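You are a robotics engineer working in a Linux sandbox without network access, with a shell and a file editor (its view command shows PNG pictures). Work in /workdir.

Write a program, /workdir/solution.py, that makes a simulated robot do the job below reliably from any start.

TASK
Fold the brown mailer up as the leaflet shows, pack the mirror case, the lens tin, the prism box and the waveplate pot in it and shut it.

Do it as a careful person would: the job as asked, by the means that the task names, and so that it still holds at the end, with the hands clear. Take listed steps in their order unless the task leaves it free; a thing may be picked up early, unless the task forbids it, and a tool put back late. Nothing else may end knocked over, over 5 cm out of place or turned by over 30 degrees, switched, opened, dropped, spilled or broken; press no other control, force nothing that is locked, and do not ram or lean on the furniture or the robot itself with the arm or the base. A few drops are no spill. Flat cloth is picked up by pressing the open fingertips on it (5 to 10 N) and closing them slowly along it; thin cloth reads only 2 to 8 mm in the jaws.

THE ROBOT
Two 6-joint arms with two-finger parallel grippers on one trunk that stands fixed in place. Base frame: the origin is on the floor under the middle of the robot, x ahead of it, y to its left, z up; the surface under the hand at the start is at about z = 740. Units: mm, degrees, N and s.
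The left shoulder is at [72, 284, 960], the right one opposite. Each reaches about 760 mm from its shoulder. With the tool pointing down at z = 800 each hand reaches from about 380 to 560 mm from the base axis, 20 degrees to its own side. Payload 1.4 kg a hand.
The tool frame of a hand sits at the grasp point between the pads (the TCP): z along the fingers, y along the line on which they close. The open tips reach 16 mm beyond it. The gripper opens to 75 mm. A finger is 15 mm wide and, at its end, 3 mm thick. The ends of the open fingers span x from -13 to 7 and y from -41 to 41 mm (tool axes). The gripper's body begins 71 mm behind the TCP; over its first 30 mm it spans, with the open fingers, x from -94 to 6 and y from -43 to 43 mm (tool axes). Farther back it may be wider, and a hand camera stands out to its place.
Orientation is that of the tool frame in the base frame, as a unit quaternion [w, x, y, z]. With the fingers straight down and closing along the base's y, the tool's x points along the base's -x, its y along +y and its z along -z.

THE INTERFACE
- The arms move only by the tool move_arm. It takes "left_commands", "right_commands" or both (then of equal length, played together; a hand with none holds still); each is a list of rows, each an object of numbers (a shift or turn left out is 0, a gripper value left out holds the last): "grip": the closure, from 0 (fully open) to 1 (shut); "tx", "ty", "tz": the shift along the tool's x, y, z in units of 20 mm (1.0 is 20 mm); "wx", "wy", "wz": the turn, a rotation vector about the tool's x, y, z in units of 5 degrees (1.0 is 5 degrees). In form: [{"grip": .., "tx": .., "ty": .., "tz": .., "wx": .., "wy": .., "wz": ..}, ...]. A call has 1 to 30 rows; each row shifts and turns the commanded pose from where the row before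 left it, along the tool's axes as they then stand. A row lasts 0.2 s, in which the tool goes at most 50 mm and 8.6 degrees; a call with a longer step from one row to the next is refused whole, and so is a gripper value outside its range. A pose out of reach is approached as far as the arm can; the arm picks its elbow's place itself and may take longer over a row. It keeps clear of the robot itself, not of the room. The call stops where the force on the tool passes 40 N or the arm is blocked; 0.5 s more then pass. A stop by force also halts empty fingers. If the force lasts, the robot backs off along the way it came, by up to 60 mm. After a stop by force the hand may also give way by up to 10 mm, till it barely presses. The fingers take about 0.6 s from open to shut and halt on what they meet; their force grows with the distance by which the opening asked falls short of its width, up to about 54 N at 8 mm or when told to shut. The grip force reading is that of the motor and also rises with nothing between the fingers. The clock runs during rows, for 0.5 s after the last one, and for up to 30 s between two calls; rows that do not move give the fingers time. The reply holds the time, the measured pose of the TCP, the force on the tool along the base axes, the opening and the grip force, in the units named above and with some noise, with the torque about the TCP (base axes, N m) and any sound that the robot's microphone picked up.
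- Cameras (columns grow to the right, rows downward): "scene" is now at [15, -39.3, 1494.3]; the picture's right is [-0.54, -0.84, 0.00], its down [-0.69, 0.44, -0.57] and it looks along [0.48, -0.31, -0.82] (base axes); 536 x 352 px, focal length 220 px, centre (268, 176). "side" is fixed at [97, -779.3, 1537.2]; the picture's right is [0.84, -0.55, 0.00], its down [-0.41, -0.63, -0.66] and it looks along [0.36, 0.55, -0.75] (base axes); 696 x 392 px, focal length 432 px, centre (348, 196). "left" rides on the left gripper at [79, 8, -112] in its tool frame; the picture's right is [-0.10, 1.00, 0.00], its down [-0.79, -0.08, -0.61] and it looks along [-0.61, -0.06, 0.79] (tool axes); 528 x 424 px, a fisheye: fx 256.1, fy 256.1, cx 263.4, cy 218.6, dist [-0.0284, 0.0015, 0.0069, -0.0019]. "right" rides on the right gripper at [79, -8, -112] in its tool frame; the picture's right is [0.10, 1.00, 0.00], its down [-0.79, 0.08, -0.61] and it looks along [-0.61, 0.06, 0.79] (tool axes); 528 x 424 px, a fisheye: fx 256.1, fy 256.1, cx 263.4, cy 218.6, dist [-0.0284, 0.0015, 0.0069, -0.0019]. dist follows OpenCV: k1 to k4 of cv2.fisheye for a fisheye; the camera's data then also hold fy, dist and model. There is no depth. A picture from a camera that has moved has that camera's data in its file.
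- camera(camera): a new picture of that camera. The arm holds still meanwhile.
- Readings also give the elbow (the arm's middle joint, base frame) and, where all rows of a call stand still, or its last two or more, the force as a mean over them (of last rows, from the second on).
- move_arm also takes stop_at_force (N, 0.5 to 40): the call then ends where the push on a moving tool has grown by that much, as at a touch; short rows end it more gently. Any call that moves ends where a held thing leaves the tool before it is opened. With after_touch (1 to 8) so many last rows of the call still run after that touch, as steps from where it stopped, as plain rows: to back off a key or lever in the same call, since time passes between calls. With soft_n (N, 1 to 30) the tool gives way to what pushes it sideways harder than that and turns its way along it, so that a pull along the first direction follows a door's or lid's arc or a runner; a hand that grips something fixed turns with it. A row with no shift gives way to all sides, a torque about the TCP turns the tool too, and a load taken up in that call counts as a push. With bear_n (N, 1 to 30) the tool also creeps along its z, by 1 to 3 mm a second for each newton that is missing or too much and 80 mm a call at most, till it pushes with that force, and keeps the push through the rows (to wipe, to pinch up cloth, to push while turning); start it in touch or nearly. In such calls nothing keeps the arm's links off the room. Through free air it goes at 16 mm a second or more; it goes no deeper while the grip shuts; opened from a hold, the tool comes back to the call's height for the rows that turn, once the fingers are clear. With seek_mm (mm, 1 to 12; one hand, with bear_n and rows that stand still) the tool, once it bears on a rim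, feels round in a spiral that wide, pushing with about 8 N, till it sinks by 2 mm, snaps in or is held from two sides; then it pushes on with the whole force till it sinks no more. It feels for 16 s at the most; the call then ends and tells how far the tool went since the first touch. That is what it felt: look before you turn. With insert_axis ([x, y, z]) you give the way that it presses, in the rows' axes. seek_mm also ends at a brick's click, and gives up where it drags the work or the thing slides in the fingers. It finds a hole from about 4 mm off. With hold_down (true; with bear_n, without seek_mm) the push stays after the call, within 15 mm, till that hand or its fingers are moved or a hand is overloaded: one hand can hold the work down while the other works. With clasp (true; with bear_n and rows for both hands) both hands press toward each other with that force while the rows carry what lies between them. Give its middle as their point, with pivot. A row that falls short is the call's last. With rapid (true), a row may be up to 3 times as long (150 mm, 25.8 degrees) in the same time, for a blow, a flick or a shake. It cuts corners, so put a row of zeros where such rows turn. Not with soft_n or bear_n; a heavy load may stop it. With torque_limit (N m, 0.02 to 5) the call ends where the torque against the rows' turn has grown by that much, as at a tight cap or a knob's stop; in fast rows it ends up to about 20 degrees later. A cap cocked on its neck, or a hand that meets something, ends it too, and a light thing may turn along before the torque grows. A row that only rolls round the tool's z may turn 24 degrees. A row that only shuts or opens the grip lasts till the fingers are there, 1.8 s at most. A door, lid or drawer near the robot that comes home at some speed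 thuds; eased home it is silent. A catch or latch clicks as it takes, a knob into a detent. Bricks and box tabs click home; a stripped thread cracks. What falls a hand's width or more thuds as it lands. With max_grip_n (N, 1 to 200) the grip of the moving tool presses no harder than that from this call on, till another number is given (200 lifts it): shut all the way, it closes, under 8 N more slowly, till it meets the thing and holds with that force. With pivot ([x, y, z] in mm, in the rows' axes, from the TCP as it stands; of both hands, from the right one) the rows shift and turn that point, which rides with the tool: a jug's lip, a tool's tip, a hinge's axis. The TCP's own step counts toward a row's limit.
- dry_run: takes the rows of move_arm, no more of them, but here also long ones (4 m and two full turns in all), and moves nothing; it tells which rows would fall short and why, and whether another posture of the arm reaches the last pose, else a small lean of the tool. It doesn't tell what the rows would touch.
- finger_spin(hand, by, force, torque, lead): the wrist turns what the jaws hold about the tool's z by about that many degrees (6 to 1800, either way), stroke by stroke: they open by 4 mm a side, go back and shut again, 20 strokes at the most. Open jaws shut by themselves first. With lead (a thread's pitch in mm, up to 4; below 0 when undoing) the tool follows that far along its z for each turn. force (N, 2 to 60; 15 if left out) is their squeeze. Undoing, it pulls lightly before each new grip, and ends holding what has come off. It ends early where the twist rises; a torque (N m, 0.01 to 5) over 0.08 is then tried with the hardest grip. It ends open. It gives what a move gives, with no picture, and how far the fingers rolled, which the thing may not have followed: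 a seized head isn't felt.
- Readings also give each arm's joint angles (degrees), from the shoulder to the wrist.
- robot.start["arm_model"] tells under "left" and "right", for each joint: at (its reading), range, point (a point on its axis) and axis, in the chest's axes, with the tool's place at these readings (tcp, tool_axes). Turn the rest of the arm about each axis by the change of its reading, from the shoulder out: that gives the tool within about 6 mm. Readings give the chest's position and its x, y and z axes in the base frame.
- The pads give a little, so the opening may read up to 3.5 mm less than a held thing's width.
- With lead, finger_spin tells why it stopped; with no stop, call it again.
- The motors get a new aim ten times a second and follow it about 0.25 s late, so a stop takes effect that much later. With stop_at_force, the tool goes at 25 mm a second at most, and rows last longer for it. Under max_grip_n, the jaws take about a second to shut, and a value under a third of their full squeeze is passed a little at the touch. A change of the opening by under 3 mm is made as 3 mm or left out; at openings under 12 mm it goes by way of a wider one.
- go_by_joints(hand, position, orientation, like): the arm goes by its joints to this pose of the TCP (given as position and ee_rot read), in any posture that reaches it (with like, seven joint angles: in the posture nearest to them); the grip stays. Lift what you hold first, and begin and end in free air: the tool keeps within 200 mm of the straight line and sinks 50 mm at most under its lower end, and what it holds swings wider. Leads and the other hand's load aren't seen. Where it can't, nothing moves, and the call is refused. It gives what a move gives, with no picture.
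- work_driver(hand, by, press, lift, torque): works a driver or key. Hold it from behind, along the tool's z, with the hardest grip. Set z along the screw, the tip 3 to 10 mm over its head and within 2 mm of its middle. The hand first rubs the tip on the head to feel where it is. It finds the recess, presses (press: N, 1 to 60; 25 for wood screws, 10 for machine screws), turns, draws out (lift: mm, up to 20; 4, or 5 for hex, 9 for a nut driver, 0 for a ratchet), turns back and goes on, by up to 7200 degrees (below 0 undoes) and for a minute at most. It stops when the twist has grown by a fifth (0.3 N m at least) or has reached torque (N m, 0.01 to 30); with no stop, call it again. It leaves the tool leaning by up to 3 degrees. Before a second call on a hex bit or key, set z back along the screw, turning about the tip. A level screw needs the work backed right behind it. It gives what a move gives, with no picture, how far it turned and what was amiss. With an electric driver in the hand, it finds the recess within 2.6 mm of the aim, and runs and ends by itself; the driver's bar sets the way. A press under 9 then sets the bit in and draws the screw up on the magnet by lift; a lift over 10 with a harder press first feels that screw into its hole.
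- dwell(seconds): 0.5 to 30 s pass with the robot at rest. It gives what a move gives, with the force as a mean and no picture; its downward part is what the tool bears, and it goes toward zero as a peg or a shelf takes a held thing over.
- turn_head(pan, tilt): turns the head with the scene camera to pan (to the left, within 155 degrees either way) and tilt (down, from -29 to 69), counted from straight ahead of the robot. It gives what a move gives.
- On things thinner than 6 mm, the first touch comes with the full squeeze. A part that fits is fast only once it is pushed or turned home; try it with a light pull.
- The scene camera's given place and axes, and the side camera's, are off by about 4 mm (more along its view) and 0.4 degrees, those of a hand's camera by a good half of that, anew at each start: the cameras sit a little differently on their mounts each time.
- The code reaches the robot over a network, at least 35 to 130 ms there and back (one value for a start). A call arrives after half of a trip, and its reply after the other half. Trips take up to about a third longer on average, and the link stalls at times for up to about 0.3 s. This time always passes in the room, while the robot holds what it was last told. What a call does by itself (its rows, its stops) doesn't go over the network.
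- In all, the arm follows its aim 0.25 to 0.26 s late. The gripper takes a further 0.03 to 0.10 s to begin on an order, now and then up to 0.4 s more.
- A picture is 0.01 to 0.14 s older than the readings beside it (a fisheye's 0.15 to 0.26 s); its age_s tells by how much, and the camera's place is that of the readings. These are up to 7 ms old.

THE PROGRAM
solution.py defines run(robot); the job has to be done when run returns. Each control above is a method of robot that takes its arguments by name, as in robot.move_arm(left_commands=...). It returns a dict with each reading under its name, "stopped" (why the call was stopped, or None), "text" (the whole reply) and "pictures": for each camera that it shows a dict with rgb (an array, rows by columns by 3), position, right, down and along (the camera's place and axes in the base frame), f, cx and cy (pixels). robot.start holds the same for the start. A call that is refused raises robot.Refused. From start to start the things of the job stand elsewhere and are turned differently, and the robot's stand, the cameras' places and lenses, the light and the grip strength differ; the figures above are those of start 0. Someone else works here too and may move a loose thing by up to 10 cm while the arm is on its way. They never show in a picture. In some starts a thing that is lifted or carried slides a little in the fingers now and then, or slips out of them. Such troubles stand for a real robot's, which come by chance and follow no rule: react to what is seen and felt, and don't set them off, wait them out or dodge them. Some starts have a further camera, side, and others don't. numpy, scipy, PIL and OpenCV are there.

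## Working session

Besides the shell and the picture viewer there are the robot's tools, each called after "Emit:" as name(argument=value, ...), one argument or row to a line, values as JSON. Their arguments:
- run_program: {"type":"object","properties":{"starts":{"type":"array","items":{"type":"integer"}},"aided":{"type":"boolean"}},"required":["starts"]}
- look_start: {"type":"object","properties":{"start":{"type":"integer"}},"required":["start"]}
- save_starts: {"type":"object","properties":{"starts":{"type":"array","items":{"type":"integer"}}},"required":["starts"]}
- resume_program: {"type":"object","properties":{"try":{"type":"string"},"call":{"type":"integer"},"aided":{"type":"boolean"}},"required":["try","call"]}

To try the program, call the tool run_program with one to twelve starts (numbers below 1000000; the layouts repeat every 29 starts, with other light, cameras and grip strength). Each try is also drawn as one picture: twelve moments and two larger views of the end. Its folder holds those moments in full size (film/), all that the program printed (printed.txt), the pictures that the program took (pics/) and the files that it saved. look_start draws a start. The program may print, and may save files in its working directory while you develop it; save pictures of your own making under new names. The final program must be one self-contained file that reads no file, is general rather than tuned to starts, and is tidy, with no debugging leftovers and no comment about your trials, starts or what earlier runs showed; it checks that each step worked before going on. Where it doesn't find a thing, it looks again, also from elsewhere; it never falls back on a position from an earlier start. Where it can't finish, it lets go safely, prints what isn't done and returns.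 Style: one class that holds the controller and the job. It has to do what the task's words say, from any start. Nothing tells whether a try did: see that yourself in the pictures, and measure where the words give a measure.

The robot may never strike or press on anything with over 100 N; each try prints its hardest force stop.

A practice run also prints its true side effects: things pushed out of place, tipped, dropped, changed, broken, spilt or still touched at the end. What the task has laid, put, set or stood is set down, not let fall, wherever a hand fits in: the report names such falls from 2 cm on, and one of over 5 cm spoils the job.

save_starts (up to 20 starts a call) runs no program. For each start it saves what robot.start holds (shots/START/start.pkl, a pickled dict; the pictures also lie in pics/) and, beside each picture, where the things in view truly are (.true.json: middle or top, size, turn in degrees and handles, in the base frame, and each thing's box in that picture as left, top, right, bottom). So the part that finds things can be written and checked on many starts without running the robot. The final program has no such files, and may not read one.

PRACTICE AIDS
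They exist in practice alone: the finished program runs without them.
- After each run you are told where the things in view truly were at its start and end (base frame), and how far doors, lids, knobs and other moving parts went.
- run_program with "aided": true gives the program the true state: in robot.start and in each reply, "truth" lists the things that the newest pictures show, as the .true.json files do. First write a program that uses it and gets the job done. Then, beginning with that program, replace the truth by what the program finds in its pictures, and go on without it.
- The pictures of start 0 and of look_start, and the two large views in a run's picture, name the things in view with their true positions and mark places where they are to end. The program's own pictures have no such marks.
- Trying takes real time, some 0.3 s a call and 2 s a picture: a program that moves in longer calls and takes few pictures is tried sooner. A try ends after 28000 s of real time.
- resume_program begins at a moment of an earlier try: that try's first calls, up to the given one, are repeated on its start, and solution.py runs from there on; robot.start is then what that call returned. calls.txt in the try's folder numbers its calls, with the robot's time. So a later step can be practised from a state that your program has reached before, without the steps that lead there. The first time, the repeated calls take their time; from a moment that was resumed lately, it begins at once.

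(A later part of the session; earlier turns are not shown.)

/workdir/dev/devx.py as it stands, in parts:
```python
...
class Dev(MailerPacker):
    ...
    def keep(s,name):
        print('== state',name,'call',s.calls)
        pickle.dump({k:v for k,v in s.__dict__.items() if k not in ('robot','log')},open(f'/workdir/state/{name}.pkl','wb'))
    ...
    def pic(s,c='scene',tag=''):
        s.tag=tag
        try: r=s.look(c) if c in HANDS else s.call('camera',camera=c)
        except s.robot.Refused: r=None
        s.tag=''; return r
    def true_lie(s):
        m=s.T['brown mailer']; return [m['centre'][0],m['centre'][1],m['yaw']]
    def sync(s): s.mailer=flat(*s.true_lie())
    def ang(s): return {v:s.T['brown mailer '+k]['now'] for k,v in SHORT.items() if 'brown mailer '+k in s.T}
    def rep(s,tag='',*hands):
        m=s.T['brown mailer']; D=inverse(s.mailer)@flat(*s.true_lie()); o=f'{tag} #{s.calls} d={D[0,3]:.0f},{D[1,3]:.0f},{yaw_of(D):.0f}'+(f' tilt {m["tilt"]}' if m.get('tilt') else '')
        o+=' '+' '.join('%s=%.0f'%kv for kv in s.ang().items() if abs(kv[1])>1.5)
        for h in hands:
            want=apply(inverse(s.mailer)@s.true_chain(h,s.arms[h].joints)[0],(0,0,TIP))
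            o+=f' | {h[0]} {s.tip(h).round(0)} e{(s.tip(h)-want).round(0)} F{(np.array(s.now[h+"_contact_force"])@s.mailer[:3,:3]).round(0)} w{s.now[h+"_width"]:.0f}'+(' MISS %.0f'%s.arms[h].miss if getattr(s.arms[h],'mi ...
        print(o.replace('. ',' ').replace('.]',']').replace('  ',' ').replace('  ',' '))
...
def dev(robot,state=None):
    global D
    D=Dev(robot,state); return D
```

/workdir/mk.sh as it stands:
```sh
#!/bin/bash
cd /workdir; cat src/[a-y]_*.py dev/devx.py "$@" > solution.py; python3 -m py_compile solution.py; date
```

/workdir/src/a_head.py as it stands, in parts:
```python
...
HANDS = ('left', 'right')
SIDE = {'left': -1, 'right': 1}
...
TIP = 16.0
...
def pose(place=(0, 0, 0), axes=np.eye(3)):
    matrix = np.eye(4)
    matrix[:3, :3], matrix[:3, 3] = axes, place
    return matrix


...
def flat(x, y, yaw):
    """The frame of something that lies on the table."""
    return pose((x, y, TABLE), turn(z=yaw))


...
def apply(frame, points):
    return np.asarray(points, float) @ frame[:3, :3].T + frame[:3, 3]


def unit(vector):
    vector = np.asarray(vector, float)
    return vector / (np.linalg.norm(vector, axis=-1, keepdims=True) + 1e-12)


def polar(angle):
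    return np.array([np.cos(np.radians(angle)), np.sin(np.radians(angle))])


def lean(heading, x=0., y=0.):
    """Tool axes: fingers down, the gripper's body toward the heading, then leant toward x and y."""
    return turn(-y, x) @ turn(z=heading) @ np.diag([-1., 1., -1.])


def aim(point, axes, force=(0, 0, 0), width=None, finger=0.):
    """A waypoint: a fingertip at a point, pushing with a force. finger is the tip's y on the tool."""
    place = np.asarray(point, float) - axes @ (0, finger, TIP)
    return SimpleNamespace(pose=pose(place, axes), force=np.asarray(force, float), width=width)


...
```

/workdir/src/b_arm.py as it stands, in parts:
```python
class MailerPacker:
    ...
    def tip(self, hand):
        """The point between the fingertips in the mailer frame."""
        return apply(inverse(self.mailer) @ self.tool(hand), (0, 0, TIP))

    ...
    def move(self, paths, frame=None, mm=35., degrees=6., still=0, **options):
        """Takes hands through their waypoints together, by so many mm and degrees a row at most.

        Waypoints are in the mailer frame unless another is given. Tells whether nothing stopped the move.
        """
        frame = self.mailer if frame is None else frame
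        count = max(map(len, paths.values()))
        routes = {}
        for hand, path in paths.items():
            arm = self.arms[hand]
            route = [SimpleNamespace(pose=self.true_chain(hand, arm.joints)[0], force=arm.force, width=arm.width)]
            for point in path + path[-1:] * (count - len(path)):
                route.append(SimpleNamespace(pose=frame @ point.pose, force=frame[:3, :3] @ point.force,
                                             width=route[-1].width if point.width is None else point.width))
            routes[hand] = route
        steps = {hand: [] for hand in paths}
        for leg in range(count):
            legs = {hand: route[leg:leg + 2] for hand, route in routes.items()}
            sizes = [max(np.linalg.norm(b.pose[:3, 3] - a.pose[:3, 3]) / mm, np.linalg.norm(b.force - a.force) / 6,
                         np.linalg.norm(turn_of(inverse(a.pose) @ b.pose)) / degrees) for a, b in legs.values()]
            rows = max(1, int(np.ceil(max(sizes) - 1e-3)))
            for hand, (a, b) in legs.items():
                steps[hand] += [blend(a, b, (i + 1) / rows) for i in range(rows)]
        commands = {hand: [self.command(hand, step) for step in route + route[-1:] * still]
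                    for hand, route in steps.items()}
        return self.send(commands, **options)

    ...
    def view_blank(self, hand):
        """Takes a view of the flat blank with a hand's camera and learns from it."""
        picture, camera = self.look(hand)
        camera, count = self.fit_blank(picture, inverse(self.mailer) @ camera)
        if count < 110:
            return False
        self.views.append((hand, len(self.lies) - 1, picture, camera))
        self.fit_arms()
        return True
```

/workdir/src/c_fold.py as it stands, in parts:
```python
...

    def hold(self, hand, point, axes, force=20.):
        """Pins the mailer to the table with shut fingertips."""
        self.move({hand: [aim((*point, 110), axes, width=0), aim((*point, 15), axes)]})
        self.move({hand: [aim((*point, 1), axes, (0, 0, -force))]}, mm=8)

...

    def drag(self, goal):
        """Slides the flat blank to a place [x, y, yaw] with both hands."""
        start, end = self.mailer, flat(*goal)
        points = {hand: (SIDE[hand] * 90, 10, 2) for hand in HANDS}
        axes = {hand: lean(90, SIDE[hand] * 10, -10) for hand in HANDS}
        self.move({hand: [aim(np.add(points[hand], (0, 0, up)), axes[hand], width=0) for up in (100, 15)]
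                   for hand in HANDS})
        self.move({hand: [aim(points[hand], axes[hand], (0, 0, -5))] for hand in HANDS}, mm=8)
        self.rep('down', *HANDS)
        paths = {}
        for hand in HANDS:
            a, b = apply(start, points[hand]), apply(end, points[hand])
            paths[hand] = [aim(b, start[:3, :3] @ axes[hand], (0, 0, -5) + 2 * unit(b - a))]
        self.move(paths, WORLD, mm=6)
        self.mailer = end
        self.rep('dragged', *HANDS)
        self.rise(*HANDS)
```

```bash
cd /workdir; python3 - <<'EOF'
p='/workdir/src/b_arm.py'; t=open(p).read()
t=t.replace("np.linalg.norm(b.force - a.force) / 6,","np.linalg.norm(b.force - a.force) / 3,")
t=t.replace("if count < 110:","if count < 90:")
open(p,'w').write(t)
p='/workdir/src/c_fold.py'; t=open(p).read()
t=t.replace("force=20.","force=15.").replace("[aim((*point, 1), axes, (0, 0, -force))]}, mm=8)","[aim((*point, 5), axes), aim((*point, 5), axes, (0, 0, -force))]}, mm=5)")
open(p,'w').write(t)
EOF
cat > dev/e9.py <<'EOF'
def lid(a,r,x,off=0): return np.r_[x,(66.4,1.5)+r*polar(a)+off*polar(a-90)]
def job(robot):
    s=dev(robot,'w24'); s.pic()
    s.move({'right':[aim((230,0,130),lean(90))]})
    s.hold('left',(-20,35),lean(90,-10,-15)); s.rep('hold','left')
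    R=lean(90,10,-25)
    s.move({'right':[aim((170,205,90),R),aim((162,205,20),R)]},still=2); print(s.view_blank('right')); s.rep('hover','right')
    s.move({'right':[aim((160,205,4),R),aim((160,205,4),R,(0,0,-4))]},mm=5,still=2); s.rep('table','right')
    s.move({'right':[aim((154,205,4),R,(-6.5,0,-4))]},mm=3,still=2); s.rep('edge','right'); s.keep('e24')
    s.move({'right':[aim((154,205,5),R,(-4,0,0))]},mm=3,still=2); s.rep('ease','right')
    for a in (3,8,15,25,35,45):
        f=min(1.9,.3+a*.14)
        s.move({'right':[aim(lid(a,139,154,1.5)+(0,0,4),R,np.r_[-3.5,f*polar(a+90)])]},mm=4); s.rep('lift %d'%a,'right')
    s.pic('side'); s.pic('right')
EOF
./mk.sh dev/e9.py
```

```text
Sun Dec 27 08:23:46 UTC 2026
```

Emit:
resume_program(
  try="runs/014_start24",
  call=30,
  aided=true,
)

```text
start 24: the program ran to its end; ended at 81 s after 17 calls; force stops 0; side effects: wj mailer is still touched; picture: runs/019_start24/film.png
truly, at the start (base frame, mm): brown mailer middle [378.0, -29.0, 741.0], turned -79.0 degrees; mirror case middle [577.0, 299.0, 749.0], turned -42.0 degrees; brown mailer inside top [382.0, -28.0, 743.0], turned -79.0 degrees; lens tin middle [486.0, 336.0, 749.0], turned 67.0 degrees; prism box middle [292.0, -280.0, 749.0], turned 128.0 degrees; waveplate pot middle [483.0, -475.0, 749.0], turned -160.0 degrees; brown mailer left outer wall middle [351.0, 108.0, 741.0], turned to 0.0 degrees (shut 90.0, open 0.0); brown mailer left wall top middle [345.0, 143.0, 741.0], turned to 0.0 degrees (shut 90.0, open 0.0); brown mailer right front ear middle [308.0, -180.0, 741.0], turned to -0.0 degrees (shut 90.0, open 0.0); brown mailer left front ear middle [257.0, 85.0, 741.0], turned to -0.0 degrees (shut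 90.0, open 0.0); brown mailer left inner wall middle [338.0, 176.0, 741.0], turned to 0.0 degrees (shut 90.0, open 0.0); brown mailer front wall middle [282.0, -48.0, 741.0], turned to 0.0 degrees (shut 90.0, open 0.0); brown mailer right outer wall middle [404.0, -167.0, 741.0], turned to 0.0 degrees (shut 90.0, open 0.0); brown mailer right wall top middle [411.0, -201.0, 741.0], turned to 0.0 degrees (shut 90.0, open 0.0); brown mailer left back ear middle [447.0, 122.0, 741.0], turned to 0.0 degrees (shut 90.0, open 0.0); brown mailer right inner wall middle [417.0, -235.0, 741.0], turned to 0.0 degrees (shut 90.0, open 0.0)
truly, at the end (base frame, mm): brown mailer middle [363.0, -11.0, 741.0], turned -83.0 degrees; mirror case middle [577.0, 299.0, 749.0], turned -42.0 degrees; brown mailer inside top [367.0, -10.0, 743.0], turned -83.0 degrees; lens tin middle [486.0, 336.0, 749.0], turned 67.0 degrees; prism box middle [292.0, -280.0, 749.0], turned 128.0 degrees; brown mailer back wall middle [460.0, 1.0, 741.0], turned to 0.0 degrees (shut 90.0, open 0.0); brown mailer right lid wing middle [572.0, -107.0, 742.0], turned to 0.3 degrees (shut 90.0, open 0.0); brown mailer left outer wall middle [346.0, 128.0, 742.0], turned to 0.0 degrees (shut 90.0, open 0.0); brown mailer right back ear middle [475.0, -133.0, 742.0], turned to 0.0 degrees (shut 90.0, open 0.0); brown mailer front wall middle [266.0, -23.0, 742.0], turned to 0.1 degrees (shut 90.0, open 0.0); brown mailer left back ear middle [443.0, 135.0, 742.0], turned to 0.0 degrees (shut 90.0, open 0.0); brown mailer left wall top middle [342.0, 163.0, 742.0], turned to -0.0 degrees (shut 90.0, open 0.0); brown mailer right outer wall middle [380.0, -150.0, 741.0], turned to 0.0 degrees (shut 90.0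, open 0.0); brown mailer left front ear middle [251.0, 111.0, 742.0], turned to 0.0 degrees (shut 90.0, open 0.0); brown mailer lid middle [556.0, 12.0, 741.0], turned to -0.0 degrees (shut 90.0, open 0.0); brown mailer left inner wall middle [338.0, 197.0, 742.0], turned to -0.0 degrees (shut 90.0, open 0.0)
truly, parts that move: brown mailer left outer wall turns from 90 (shut) to 0 (open) degrees: 0 at the start, 0 to 0 on the way, 0 at the end; brown mailer left wall top turns from 90 (shut) to 0 (open) degrees: 0 at the start, 0 to 0 on the way, -0 at the end; brown mailer right front ear turns from 90 (shut) to 0 (open) degrees: -0 at the start, -0 to -0 on the way, 0 at the end; brown mailer left front ear turns from 90 (shut) to 0 (open) degrees: -0 at the start, -0 to -0 on the way, 0 at the end; brown mailer left inner wall turns from 90 (shut) to 0 (open) degrees: 0 at the start, 0 to 0 on the way, -0 at the end; brown mailer front wall turns from 90 (shut) to 0 (open) degrees: 0 at the start, 0 to 0.1 on the way, 0.1 at the end; brown mailer right outer wall turns from 90 (shut) to 0 (open) degrees: 0 at the start, 0 to 0 on the way, 0 at the end; brown mailer right wall top turns from 90 (shut) to 0 (open) degrees: 0 at the start, 0 to 0 on the way, -0 at the end
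hold #34 d=-0,0,1 | l [-20 35 7] e[ 0 -0 2] F[-1 0 16] w0
True
hover #36 d=-0,1,1 | r [159 205 24] e[ 0 -1 1] F[-0 1 0] w0
table #37 d=-0,1,1 | r [160 206 6] e[0 1 2] F[ 0 -2 6] w0
edge #38 d=-0,1,1 | r [155 205 6] e[1 0 2] F[ 7 -1 7] w0
== state e24 call 38
ease #39 d=-0,1,1 | r [155 204 5] e[ 1 -1 -0] F[ 5 3 -0] w0
lift 3 #40 d=-0,1,1 | r [155 204 6] e[ 1 -2 -6] F[ 4 1 -2] w0
lift 8 #41 d=-0,1,1 | r [133 200 22] e[-21 -4 -1] F[-1 1 -0] w0
lift 15 #42 d=-0,1,1 | r [126 203 48] e[-28 2 8] F[-0 2 0] w0
lift 25 #43 d=-0,1,1 | r [126 192 66] e[-28 -1 3] F[ 0 2 -1] w0
lift 35 #44 d=-0,1,1 | r [127 178 87] e[-27 -3 3] F[-0 2 -0] w0
lift 45 #45 d=-0,1,1 | r [127 157 102] e[-27 -9 -0] F[ 0 2 -1] w0
```

```bash
cd /workdir; cat > dev/e10.py <<'EOF'
def lid(a,r,x,off=0): return np.r_[x,(66.4,1.5)+r*polar(a)+off*polar(a-90)]
def job(robot):
    s=dev(robot,'e24'); s.pic('side'); h='right'
    s.move({h:[aim((160,205,8),lean(90,10,-25)),aim((165,205,25),lean(90,10,-25))]})
    for X,Y,w,lx,ly,F in ((150.7,205,40,12,-25,4),(150.7,205,0,0,-25,4),(150.7,205,0,10,-25,7),(150.7,195,0,8,-12,4),(238.8,0,0,10,0,4),(238.8,0,40,12,0,4),(238.8,0,0,10,-25,4),(238.8,0,75,25,0,3)):
        R=lean(90,lx,ly); z=7*np.sin(np.radians(-ly))+1; e=X+(0 if w else 3); fy=-w/2
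        A=lambda x,z,f=(0,0,0),y=Y:aim((x,y,z),R,f,w,fy)
        s.move({h:[A(e+8,30),A(e+7,z+12)]},still=2); s.move({h:[A(e+6,z),A(e+6,z,(0,0,-3)),A(e,z,(-F-2,0,-3)),A(e,z,(-F,0,-1))]},mm=4,still=1)
        t0=s.tip(h); o=[]
        for up in (5,10,18):
            s.move({h:[A(e-up/10,z+up,(-F,0,.3+up*.04),Y-(up/10 if Y else 0))]},mm=3); a=s.ang()
            o.append((s.tip(h)-t0).round(0)[[0,2]].tolist()+[[round(a.get(k,0)) for k in (('BW','LID','RW') if Y else ('RO','RT','RI'))]])
        print((X,w,lx,ly,F),t0.round(0),o,'MISS' if s.arms[h].miss>1 else '')
        s.move({h:[A(e+8,z+18),A(e+8,30)]})
    s.rep('end')
EOF
./mk.sh dev/e10.py
```

```text
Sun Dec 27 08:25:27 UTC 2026
```

Emit:
resume_program(
  try="runs/019_start24",
  call=38,
  aided=true,
)

```text
start 24: the program ran to its end; ended at 143 s after 50 calls; force stops 0; side effects: wj mailer is still touched; picture: runs/020_start24/film.png
truly, at the start (base frame, mm): brown mailer middle [378.0, -29.0, 741.0], turned -79.0 degrees; mirror case middle [577.0, 299.0, 749.0], turned -42.0 degrees; brown mailer inside top [382.0, -28.0, 743.0], turned -79.0 degrees; lens tin middle [486.0, 336.0, 749.0], turned 67.0 degrees; prism box middle [292.0, -280.0, 749.0], turned 128.0 degrees; waveplate pot middle [483.0, -475.0, 749.0], turned -160.0 degrees; brown mailer left outer wall middle [351.0, 108.0, 741.0], turned to 0.0 degrees (shut 90.0, open 0.0); brown mailer left wall top middle [345.0, 143.0, 741.0], turned to 0.0 degrees (shut 90.0, open 0.0); brown mailer right front ear middle [308.0, -180.0, 741.0], turned to -0.0 degrees (shut 90.0, open 0.0); brown mailer left front ear middle [257.0, 85.0, 741.0], turned to -0.0 degrees (shut 90.0, open 0.0); brown mailer left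 inner wall middle [338.0, 176.0, 741.0], turned to 0.0 degrees (shut 90.0, open 0.0); brown mailer front wall middle [282.0, -48.0, 741.0], turned to 0.0 degrees (shut 90.0, open 0.0); brown mailer right outer wall middle [404.0, -167.0, 741.0], turned to 0.0 degrees (shut 90.0, open 0.0); brown mailer right wall top middle [411.0, -201.0, 741.0], turned to 0.0 degrees (shut 90.0, open 0.0); brown mailer left back ear middle [447.0, 122.0, 741.0], turned to 0.0 degrees (shut 90.0, open 0.0); brown mailer right inner wall middle [417.0, -235.0, 741.0], turned to 0.0 degrees (shut 90.0, open 0.0)
truly, at the end (base frame, mm): brown mailer middle [362.0, -5.0, 741.0], turned -79.0 degrees; mirror case middle [577.0, 299.0, 749.0], turned -42.0 degrees; brown mailer inside top [366.0, -5.0, 743.0], turned -79.0 degrees; lens tin middle [486.0, 336.0, 749.0], turned 67.0 degrees; prism box middle [292.0, -280.0, 749.0], turned 128.0 degrees; waveplate pot middle [483.0, -475.0, 749.0], turned -160.0 degrees; brown mailer right inner wall middle [401.0, -211.0, 743.0], turned to 0.9 degrees (shut 90.0, open 0.0); brown mailer right wall top middle [394.0, -177.0, 742.0], turned to 0.8 degrees (shut 90.0, open 0.0); brown mailer back wall middle [458.0, 13.0, 741.0], turned to 0.0 degrees (shut 90.0, open 0.0); brown mailer right outer wall middle [388.0, -143.0, 741.0], turned to 0.0 degrees (shut 90.0, open 0.0); brown mailer left outer wall middle [336.0, 132.0, 742.0], turned to 0.1 degrees (shut 90.0, open 0.0); brown mailer right front ear middle [292.0, -156.0, 742.0], turned to 0.0 degrees (shut 90.0, open 0.0); brown mailer front wall middle [266.0, -24.0, 742.0], turned to 0.1 degrees (shut 90.0, open 0.0); brown mailer left back ear middle [432.0, 145.0, 742.0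], turned to 0.1 degrees (shut 90.0, open 0.0); brown mailer right back ear middle [482.0, -120.0, 742.0], turned to 0.0 degrees (shut 90.0, open 0.0); brown mailer left wall top middle [329.0, 166.0, 742.0], turned to -0.0 degrees (shut 90.0, open 0.0)
truly, parts that move: brown mailer left outer wall turns from 90 (shut) to 0 (open) degrees: 0 at the start, 0 to 0.1 on the way, 0.1 at the end; brown mailer left wall top turns from 90 (shut) to 0 (open) degrees: 0 at the start, 0 to 0 on the way, -0 at the end; brown mailer right front ear turns from 90 (shut) to 0 (open) degrees: -0 at the start, -0 to -0 on the way, 0 at the end; brown mailer left front ear turns from 90 (shut) to 0 (open) degrees: -0 at the start, -0 to -0 on the way, 0 at the end; brown mailer left inner wall turns from 90 (shut) to 0 (open) degrees: 0 at the start, 0 to 0 on the way, -0 at the end; brown mailer front wall turns from 90 (shut) to 0 (open) degrees: 0 at the start, 0 to 0.1 on the way, 0.1 at the end; brown mailer right outer wall turns from 90 (shut) to 0 (open) degrees: 0 at the start, 0 to 5.2 on the way, 0 at the end; brown mailer right wall top turns from 90 (shut) to 0 (open) degrees: 0 at the start, 0 to 3.4 on the way, 0.8 at the end
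(150.7, 40, 12, -25, 4) [133. 204.  10.] [[0.0, -0.0, [0, 0, 0]], [-1.0, 3.0, [0, 0, 4]], [-2.0, 12.0, [2, 1, 7]]] 
(150.7, 0, 0, -25, 4) [150. 206.   5.] [[0.0, -1.0, [0, 0, 0]], [-0.0, 6.0, [0, 0, 6]], [-1.0, 13.0, [2, 0, 8]]] 
(150.7, 0, 10, -25, 7) [141. 207.   7.] [[-1.0, -0.0, [0, 0, 1]], [-32.0, 11.0, [0, 0, 0]], [-46.0, 24.0, [0, 0, 0]]] 
(150.7, 0, 8, -12, 4) [136. 193.   4.] [[-12.0, 10.0, [0, 0, 0]], [-13.0, 12.0, [0, 0, 0]], [-13.0, 18.0, [0, 0, 0]]] 
(238.8, 0, 10, 0, 4) [241.   1.   2.] [[-0.0, 1.0, [0, 0, 0]], [-0.0, 8.0, [2, 1, 1]], [-1.0, 17.0, [4, 3, 3]]] 
(238.8, 40, 12, 0, 4) [218.   1.   6.] [[0.0, 2.0, [1, 0, 1]], [0.0, 7.0, [3, 1, 1]], [-1.0, 16.0, [4, 3, 3]]] 
(238.8, 0, 10, -25, 4) [244.  -2.   6.] [[-0.0, 3.0, [1, 1, 1]], [-1.0, 7.0, [2, 2, 2]], [-1.0, 15.0, [4, 3, 3]]] 
(238.8, 75, 25, 0, 3) [204.   1.  19.] [[0.0, 2.0, [1, 1, 1]], [0.0, 8.0, [3, 1, 1]], [-1.0, 17.0, [5, 3, 3]]] 
end #88 d=-6,0,5
```

```bash
cd /workdir
cat > dev/e11.py <<'EOF'
def lid(a,r,x,off=0): return np.r_[x,(66.4,1.5)+r*polar(a)+off*polar(a-90)]
def job(robot):
    s=dev(robot,'w24'); s.pic(); h='right'
    s.move({'right':[aim((230,0,130),lean(90))]})
    s.hold('left',(-45,-25),lean(0,-22,-32),20); s.rep('hold','left')
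    R=lean(90,20,-28); w=40; A=lambda p,f=(0,0,0):aim(p,R,f,w,-w/2)
    s.move({h:[A((170,215,90)),A((160,215,20))]},still=2); print(s.view_blank(h)); s.rep('hover',h)
    s.move({h:[A((156,215,4)),A((156,215,4),(0,0,-2.5)),A((151,215,4),(-4.5,0,-2.5)),A((151,215,4),(-3,0,0))]},mm=4,still=1); s.rep('edge',h)
    for a in (4,8,15,25,35,45,55):
        f=min(2,.5+a*.14)
        s.move({h:[A(lid(a,149,150)+(0,0,1),np.r_[-max(2,3-a/10),f*polar(a+90)])]},mm=5); s.rep('lift %d'%a,h)
    s.pic('side')
    s.move({h:[A(lid(a,149,150),np.r_[-1.5,f*polar(a+90)]) for a,f in ((45,1.3),(35,.7),(25,.2))]+[A(lid(25,149,170))]},mm=10); s.rep('down',h); s.keep('b24')
    s.pic('side')
    def P(a,lx,ly,off,f): return aim(lid(a,140,132,off),lean(90,lx,ly),np.r_[0,f*polar(a+90)],0)
    s.move({h:[aim(lid(6,140,175),lean(90,45,-20),width=0),P(6,45,-20,0,0)]},mm=20); s.rep('under',h)
    for a,lx,ly,off,f in ((30,45,-15,12,.7),(45,45,-15,12,1.3),(60,45,-10,10,2),(75,45,-5,8,2),(90,45,0,6,1.9),(110,40,0,6,1.8),(125,35,0,5,1.7)):
        s.move({h:[P(a,lx,ly,off,f)]},mm=12); s.rep('push %d'%a,h)
    s.pic('side'); s.keep('b24b')
    s.move({'left':[aim((-45,-25,12),lean(0,-22,-32)),aim((-60,-75,30),lean(0,-35,-25)),aim((-240,-60,60),lean(0,-35,-10))]},mm=25); s.rep('away','left',h)
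    for a,lx,ly,off,f in ((140,30,0,4,1.7),(155,25,0,4,1.6),(167,25,0,4,1.6),(150,25,0,4,1.2),(130,35,0,4,.8),(110,40,0,6,.4),(90,45,0,6,0),(75,45,0,6,0)):
        s.move({h:[P(a,lx,ly,off,f)]},mm=12); s.rep('push %d'%a,h)
    s.pic('side')
EOF
./mk.sh dev/e11.py
```

```text
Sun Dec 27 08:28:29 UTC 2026
```

Emit:
resume_program(
  try="runs/014_start24",
  call=30,
  aided=true,
)

```text
start 24: the program ran to its end; ended at 113 s after 36 calls; force stops 0; side effects: none; picture: runs/021_start24/film.png
truly, at the start (base frame, mm): brown mailer middle [378.0, -29.0, 741.0], turned -79.0 degrees; mirror case middle [577.0, 299.0, 749.0], turned -42.0 degrees; brown mailer inside top [382.0, -28.0, 743.0], turned -79.0 degrees; lens tin middle [486.0, 336.0, 749.0], turned 67.0 degrees; prism box middle [292.0, -280.0, 749.0], turned 128.0 degrees; waveplate pot middle [483.0, -475.0, 749.0], turned -160.0 degrees; brown mailer left outer wall middle [351.0, 108.0, 741.0], turned to 0.0 degrees (shut 90.0, open 0.0); brown mailer left wall top middle [345.0, 143.0, 741.0], turned to 0.0 degrees (shut 90.0, open 0.0); brown mailer right front ear middle [308.0, -180.0, 741.0], turned to -0.0 degrees (shut 90.0, open 0.0); brown mailer left front ear middle [257.0, 85.0, 741.0], turned to -0.0 degrees (shut 90.0, open 0.0); brown mailer left inner wall middle [338.0, 176.0, 741.0], turned to 0.0 degrees (shut 90.0, open 0.0); brown mailer front wall middle [282.0, -48.0, 741.0], turned to 0.0 degrees (shut 90.0, open 0.0); brown mailer right outer wall middle [404.0, -167.0, 741.0], turned to 0.0 degrees (shut 90.0, open 0.0); brown mailer right wall top middle [411.0, -201.0, 741.0], turned to 0.0 degrees (shut 90.0, open 0.0); brown mailer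 left back ear middle [447.0, 122.0, 741.0], turned to 0.0 degrees (shut 90.0, open 0.0); brown mailer right inner wall middle [417.0, -235.0, 741.0], turned to 0.0 degrees (shut 90.0, open 0.0)
truly, at the end (base frame, mm): brown mailer middle [364.0, -10.0, 742.0], turned -82.0 degrees; mirror case middle [577.0, 299.0, 749.0], turned -42.0 degrees; brown mailer inside top [368.0, -9.0, 743.0], turned -82.0 degrees; lens tin middle [486.0, 336.0, 749.0], turned 67.0 degrees; prism box middle [292.0, -280.0, 749.0], turned 128.0 degrees; waveplate pot middle [483.0, -475.0, 749.0], turned -160.0 degrees; brown mailer left inner wall middle [336.0, 198.0, 742.0], turned to -0.0 degrees (shut 90.0, open 0.0); brown mailer left wall top middle [341.0, 164.0, 742.0], turned to -0.0 degrees (shut 90.0, open 0.0); brown mailer left front ear middle [250.0, 111.0, 742.0], turned to 0.0 degrees (shut 90.0, open 0.0); brown mailer left outer wall middle [345.0, 129.0, 742.0], turned to 0.0 degrees (shut 90.0, open 0.0); brown mailer right back ear middle [477.0, -131.0, 742.0], turned to 0.0 degrees (shut 90.0, open 0.0); brown mailer right lid wing middle [574.0, -104.0, 742.0], turned to 0.8 degrees (shut 90.0, open 0.0); brown mailer right outer wall middle [382.0, -149.0, 742.0], turned to 0.1 degrees (shut 90.0, open 0.0); brown mailer right wall top middle [387.0, -183.0, 742.0], turned to -0.0 degrees (shut 90.0, open 0.0); brown mailer right inner wall middle [391.0, -217.0, 742.0], turned to -0.0 degrees (shut 90.0, open 0.0); brown mailer back wall middle [461.0, 3.0, 742.0], turned to -0.0 degrees (shut 90.0, open 0.0)
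truly, parts that move: brown mailer left outer wall turns from 90 (shut) to 0 (open) degrees: 0 at the start, 0 to 0 on the way, 0 at the end; brown mailer left wall top turns from 90 (shut) to 0 (open) degrees: 0 at the start, 0 to 0 on the way, -0 at the end; brown mailer right front ear turns from 90 (shut) to 0 (open) degrees: -0 at the start, -0 to -0 on the way, 0 at the end; brown mailer left front ear turns from 90 (shut) to 0 (open) degrees: -0 at the start, -0 to -0 on the way, 0 at the end; brown mailer left inner wall turns from 90 (shut) to 0 (open) degrees: 0 at the start, 0 to 0 on the way, -0 at the end; brown mailer front wall turns from 90 (shut) to 0 (open) degrees: 0 at the start, 0 to 0.1 on the way, 0.1 at the end; brown mailer right outer wall turns from 90 (shut) to 0 (open) degrees: 0 at the start, 0 to 0.1 on the way, 0.1 at the end; brown mailer right wall top turns from 90 (shut) to 0 (open) degrees: 0 at the start, 0 to 0 on the way, -0 at the end
hold #34 d=1,1,1 | l [-43 -24 9] e[2 1 4] F[-1 -0 23] w0
True
hover #36 d=1,1,1 | r [138 213 30] e[-0 0 0] F[1 0 1] w40
edge #37 d=-0,1,1 | r [133 216 12] e[1 2 2] F[ 4 -2 1] w41
lift 4 #38 d=-0,1,1 RW=2 | r [133 216 15] e[ 2 2 -5] F[ 3 1 -2] w41
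lift 8 #39 d=-0,2,2 | r [114 216 38] e[-18 4 8] F[-0 3 -1] w40
lift 15 #40 d=-0,2,2 | r [113 213 57] e[-18 5 9] F[-1 3 -1] w40
lift 25 #41 d=-0,2,2 | r [114 198 77] e[-17 -2 4] F[-0 0 -0] w40
lift 35 #42 d=-0,2,2 | r [115 184 100] e[-16 -3 5] F[-1 2 -0] w40
lift 45 #43 d=-0,2,2 | r [115 164 117] e[-16 -6 3] F[0 2 0] w40
lift 55 #44 d=-0,2,2 | r [116 139 131] e[-16 -11 -0] F[ 1 2 -0] w40
down #46 d=-0,2,2 | r [150 199 74] e[-1 -1 3] F[ 0 2 -0] w40
== state b24 call 46
under #48 d=-0,2,2 | r [131 203 12] e[-1 -3 -4] F[ 1 5 -2] w0
push 30 #49 d=-0,2,2 | r [129 193 61] e[-3 -0 -1] F[1 2 0] w0
push 45 #50 d=-0,2,2 | r [129 170 92] e[-3 -4 0] F[0 3 1] w0
push 60 #51 d=-0,2,2 | r [127 133 118] e[ -5 -12 -0] F[-0 -1 -1] w0
push 75 #52 d=-0,2,2 | r [127 99 135] e[ -5 -12 0] F[ 0 2 -0] w0
push 90 #53 d=-0,2,2 | r [128 61 141] e[ -4 -11 -1] F[0 3 0] w0
push 110 #54 d=-0,2,2 | r [132 14 132] e[ -0 -10 -3] F[1 2 0] w0
push 125 #55 d=-0,2,2 | r [133 -20 115] e[ 1 -10 -4] F[ 1 2 -1] w0
== state b24b call 56
away #57 d=-1,2,2 | l [-240 -61 60] e[ 0 -1 -0] F[ 0 -2 -1] w0 | r [133 -20 115] e[ 1 -11 -4] F[1 1 0] w0
push 140 #58 d=-1,2,2 | r [135 -48 90] e[ 3 -10 -4] F[-0 2 0] w0
push 155 #59 d=-1,2,2 | r [135 -66 60] e[ 3 -7 -4] F[ 0 3 -0] w0
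push 167 #60 d=-1,2,2 | r [135 -73 34] e[ 3 -4 -3] F[-0 -0 0] w0
push 150 #61 d=-1,2,2 | r [135 -60 73] e[ 3 -7 -2] F[-0 -0 -1] w0
push 130 #62 d=-1,2,2 | r [134 -26 109] e[ 2 -5 -2] F[ 0 -1 -0] w0
push 110 #63 d=-1,2,2 | r [132 20 133] e[ 0 -4 -2] F[-0 -4 -0] w0
push 90 #64 d=-1,2,2 | r [134 72 142] e[ 2 -1 0] F[-1 -4 -0] w0
push 75 #65 d=-1,2,2 | r [133 108 137] e[ 1 -0 1] F[-0 -3 -0] w0
```

```bash
cd /workdir; python3 - <<'EOF'
p='/workdir/src/c_fold.py'; t=open(p).read()
i=t.index('    def drag(')
t=t[:i]+'''    def reaching(self, hand, point):
        """Tool axes, in the base frame, with which a hand reaches a point on the table at ease."""
        away = point[:2] - self.arms[hand].points[0][:2]
        slant = np.clip((np.linalg.norm(away) - 420) / 4.4, 0, 48)
        return lean(np.degrees(np.arctan2(away[1], away[0])), *-slant * unit(away))

    def slide(self, spots, frames, press=5.):
        """Presses fingertips on spots of the mailer and takes it through these frames."""
        paths = {}
        for hand, spot in spots.items():
            track = np.array([apply(frame, (*spot, 4)) for frame in frames])
            pulls = (.5 * press + .6) * unit(np.gradient(track, axis=0))
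            paths[hand] = [aim(point, self.reaching(hand, point), pull - (0, 0, press), 0)
                           for point, pull in zip(track, pulls)]

        def above(point, height, force=0.):
            return aim(apply(point.pose, (0, 0, TIP)) + (0, 0, height), point.pose[:3, :3], (0, 0, -force), 0)

        self.move({hand: [above(path[0], 100), above(path[0], 12)] for hand, path in paths.items()}, WORLD)
        self.move({hand: [above(path[0], 0), above(path[0], 0, press), path[0]] for hand, path in paths.items()},
                  WORLD, mm=5)
        self.move({hand: path[1:] + [above(path[-1], 0, press), above(path[-1], 5)] for hand, path in paths.items()},
                  WORLD, mm=10)
        self.move({hand: [above(path[-1], 100)] for hand, path in paths.items()}, WORLD)
        self.mailer = frames[-1]
'''
open(p,'w').write(t)
EOF
cat > dev/e12.py <<'EOF'
def lid(a,r,x,off=0): return np.r_[x,(66.4,1.5)+r*polar(a)+off*polar(a-90)]
def job(robot):
    s=dev(robot,'w24'); s.pic(); h='right'
    a=np.array(s.true_lie()); b=np.array([340,15,-100])
    s.slide({'left':(-200,0),'right':(200,0)},[flat(*(a+(b-a)*t)) for t in np.linspace(0,1,4)]); s.rep('slid')
    s.lies.append(s.true_lie()); s.sync()
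    for k in HANDS:
        s.move({k:[aim((SIDE[k]*90,-10,80),lean(90,0,-5))]},still=3); print(s.view_blank(k)); s.move({k:[aim((SIDE[k]*230,0,130),lean(90))]})
    s.hold('left',(-45,-25),lean(0,-22,-32),20); s.rep('hold','left'); s.keep('n24')
    w=40
    for lx,ly,F,mm in ((12,0,3,4),(20,0,3,4),(12,-15,4,3)):
        R=lean(90,lx,ly); A=lambda p,f=(0,0,0):aim(p,R,f,w,-w/2); z=2+7*np.sin(np.radians(-ly))
        s.move({h:[A((170,205,60)),A((160,205,20))]},still=2)
        if lx==12 and ly==0: print(s.view_blank(h))
        s.move({h:[A((156,205,z)),A((156,205,z),(0,0,-3)),A((151,205,z),(-F-1.5,0,-3)),A((151,205,z),(-F,0,-1))]},mm=4,still=1); s.rep(f'edge {lx} {ly} {F}',h)
        for a in (3,6,10):
            f=min(2,.3+a*.09)
            s.move({h:[A(lid(a,139,151)+(0,0,z-1.5),np.r_[-F,f*polar(a+90)])]},mm=mm); s.rep('  lift %d'%a,h)
        if ly==0: s.move({h:[A((165,203,25))]})
    for a in (15,25,35,45,55):
        f=min(2,.3+a*.11)
        s.move({h:[A(lid(a,139,150)+(0,0,1),np.r_[-3,f*polar(a+90)])]},mm=5); s.rep('lift %d'%a,h)
    s.pic('side')
EOF
./mk.sh dev/e12.py
```

```text
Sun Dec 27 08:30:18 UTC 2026
```

Emit:
resume_program(
  try="runs/014_start24",
  call=30,
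  aided=true,
)

```text
start 24: the program ran to its end; ended at 117 s after 37 calls; force stops 0; side effects: wj mailer is still touched; picture: runs/022_start24/film.png
truly, at the start (base frame, mm): brown mailer middle [378.0, -29.0, 741.0], turned -79.0 degrees; mirror case middle [577.0, 299.0, 749.0], turned -42.0 degrees; brown mailer inside top [382.0, -28.0, 743.0], turned -79.0 degrees; lens tin middle [486.0, 336.0, 749.0], turned 67.0 degrees; prism box middle [292.0, -280.0, 749.0], turned 128.0 degrees; waveplate pot middle [483.0, -475.0, 749.0], turned -160.0 degrees; brown mailer left outer wall middle [351.0, 108.0, 741.0], turned to 0.0 degrees (shut 90.0, open 0.0); brown mailer left wall top middle [345.0, 143.0, 741.0], turned to 0.0 degrees (shut 90.0, open 0.0); brown mailer right front ear middle [308.0, -180.0, 741.0], turned to -0.0 degrees (shut 90.0, open 0.0); brown mailer left front ear middle [257.0, 85.0, 741.0], turned to -0.0 degrees (shut 90.0, open 0.0); brown mailer left inner wall middle [338.0, 176.0, 741.0], turned to 0.0 degrees (shut 90.0, open 0.0); brown mailer front wall middle [282.0, -48.0, 741.0], turned to 0.0 degrees (shut 90.0, open 0.0); brown mailer right outer wall middle [404.0, -167.0, 741.0], turned to 0.0 degrees (shut 90.0, open 0.0); brown mailer right wall top middle [411.0, -201.0, 741.0], turned to 0.0 degrees (shut 90.0, open 0.0); brown mailer left back ear middle [447.0, 122.0, 741.0], turned to 0.0 degrees (shut 90.0, open 0.0); brown mailer right inner wall middle [417.0, -235.0, 741.0], turned to 0.0 degrees (shut 90.0, open 0.0)
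truly, at the end (base frame, mm): brown mailer middle [347.0, 13.0, 741.0], turned -98.0 degrees; mirror case middle [577.0, 299.0, 749.0], turned -42.0 degrees; brown mailer inside top [351.0, 13.0, 743.0], turned -98.0 degrees; lens tin middle [486.0, 336.0, 749.0], turned 67.0 degrees; prism box middle [292.0, -280.0, 749.0], turned 128.0 degrees; waveplate pot middle [483.0, -475.0, 749.0], turned -160.0 degrees; brown mailer front wall middle [250.0, 26.0, 742.0], turned to 0.2 degrees (shut 90.0, open 0.0); brown mailer left outer wall middle [365.0, 152.0, 742.0], turned to 0.0 degrees (shut 90.0, open 0.0); brown mailer left front ear middle [269.0, 160.0, 742.0], turned to 0.0 degrees (shut 90.0, open 0.0); brown mailer left wall top middle [370.0, 187.0, 742.0], turned to -0.1 degrees (shut 90.0, open 0.0); brown mailer right back ear middle [425.0, -133.0, 742.0], turned to 0.0 degrees (shut 90.0, open 0.0); brown mailer back wall middle [444.0, 0.0, 742.0], turned to 0.0 degrees (shut 90.0, open 0.0); brown mailer right lid wing middle [525.0, -132.0, 742.0], turned to 0.3 degrees (shut 90.0, open 0.0); brown mailer left back ear middle [461.0, 134.0, 742.0], turned to 0.0 degrees (shut 90.0, open 0.0); brown mailer left inner wall middle [375.0, 221.0, 742.0], turned to 0.1 degrees (shut 90.0, open 0.0); brown mailer right outer wall middle [328.0, -125.0, 742.0], turned to 0.3 degrees (shut 90.0, open 0.0)
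truly, parts that move: brown mailer left outer wall turns from 90 (shut) to 0 (open) degrees: 0 at the start, 0 to 0.1 on the way, 0 at the end; brown mailer left wall top turns from 90 (shut) to 0 (open) degrees: 0 at the start, -0.1 to 0 on the way, -0.1 at the end; brown mailer right front ear turns from 90 (shut) to 0 (open) degrees: -0 at the start, -0 to -0 on the way, 0 at the end; brown mailer left front ear turns from 90 (shut) to 0 (open) degrees: -0 at the start, -0 to -0 on the way, 0 at the end; brown mailer left inner wall turns from 90 (shut) to 0 (open) degrees: 0 at the start, 0 to 0.2 on the way, 0.1 at the end; brown mailer front wall turns from 90 (shut) to 0 (open) degrees: 0 at the start, 0 to 0.2 on the way, 0.2 at the end; brown mailer right outer wall turns from 90 (shut) to 0 (open) degrees: 0 at the start, 0 to 0.3 on the way, 0.3 at the end; brown mailer right wall top turns from 90 (shut) to 0 (open) degrees: 0 at the start, -0.1 to 0 on the way, -0.1 at the end
slid #35 d=3,2,-0 
True
True
hold #43 d=1,1,0 | l [-43 -26 6] e[ 2 -1 1] F[ 1 -1 21] w0
== state n24 call 43
True
edge 12 0 3 #46 d=1,1,1 | r [136 206 9] e[5 1 3] F[ 5 -1 4] w41
 lift 3 #47 d=1,1,1 | r [115 206 16] e[-17 1 2] F[-1 4 0] w40
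 lift 6 #48 d=1,1,1 | r [112 207 24] e[-19 3 3] F[-1 2 -1] w40
 lift 10 #49 d=1,1,1 | r [112 206 35] e[-20 3 4] F[-1 2 -0] w40
edge 20 0 3 #52 d=1,1,1 | r [137 207 10] e[5 2 1] F[3 3 2] w41
 lift 3 #53 d=0,2,1 RW=2 | r [136 208 12] e[ 3 2 -4] F[ 2 3 -1] w41
 lift 6 #54 d=-1,2,2 | r [115 203 27] e[-17 -1 4] F[ 1 1 -0] w40
 lift 10 #55 d=-1,2,2 | r [114 201 38] e[-19 -3 5] F[ 1 0 -0] w40
edge 12 -15 4 #58 d=-1,3,2 | r [131 204 9] e[-1 -0 1] F[ 5 -1 0] w41
 lift 3 #59 d=-2,4,3 RW=3 | r [128 206 11] e[-3 1 -4] F[ 3 -0 -1] w41
 lift 6 #60 d=-2,4,3 BW=2 RW=6 | r [126 207 21] e[-5 3 -2] F[ 3 0 -1] w41
 lift 10 #61 d=-2,5,3 | r [106 204 40] e[-25 1 8] F[-0 1 -1] w40
lift 15 #62 d=-2,5,3 | r [106 203 52] e[-24 3 9] F[-2 3 -0] w40
lift 25 #63 d=-2,5,3 | r [108 193 74] e[-23 1 9] F[-0 2 -0] w40
lift 35 #64 d=-2,5,3 | r [108 177 93] e[-22 -3 6] F[-0 1 1] w40
lift 45 #65 d=-2,5,3 | r [108 158 111] e[-23 -6 6] F[-1 2 0] w40
lift 55 #66 d=-2,5,3 | r [109 138 125] e[-22 -7 4] F[-1 2 -0] w40
```

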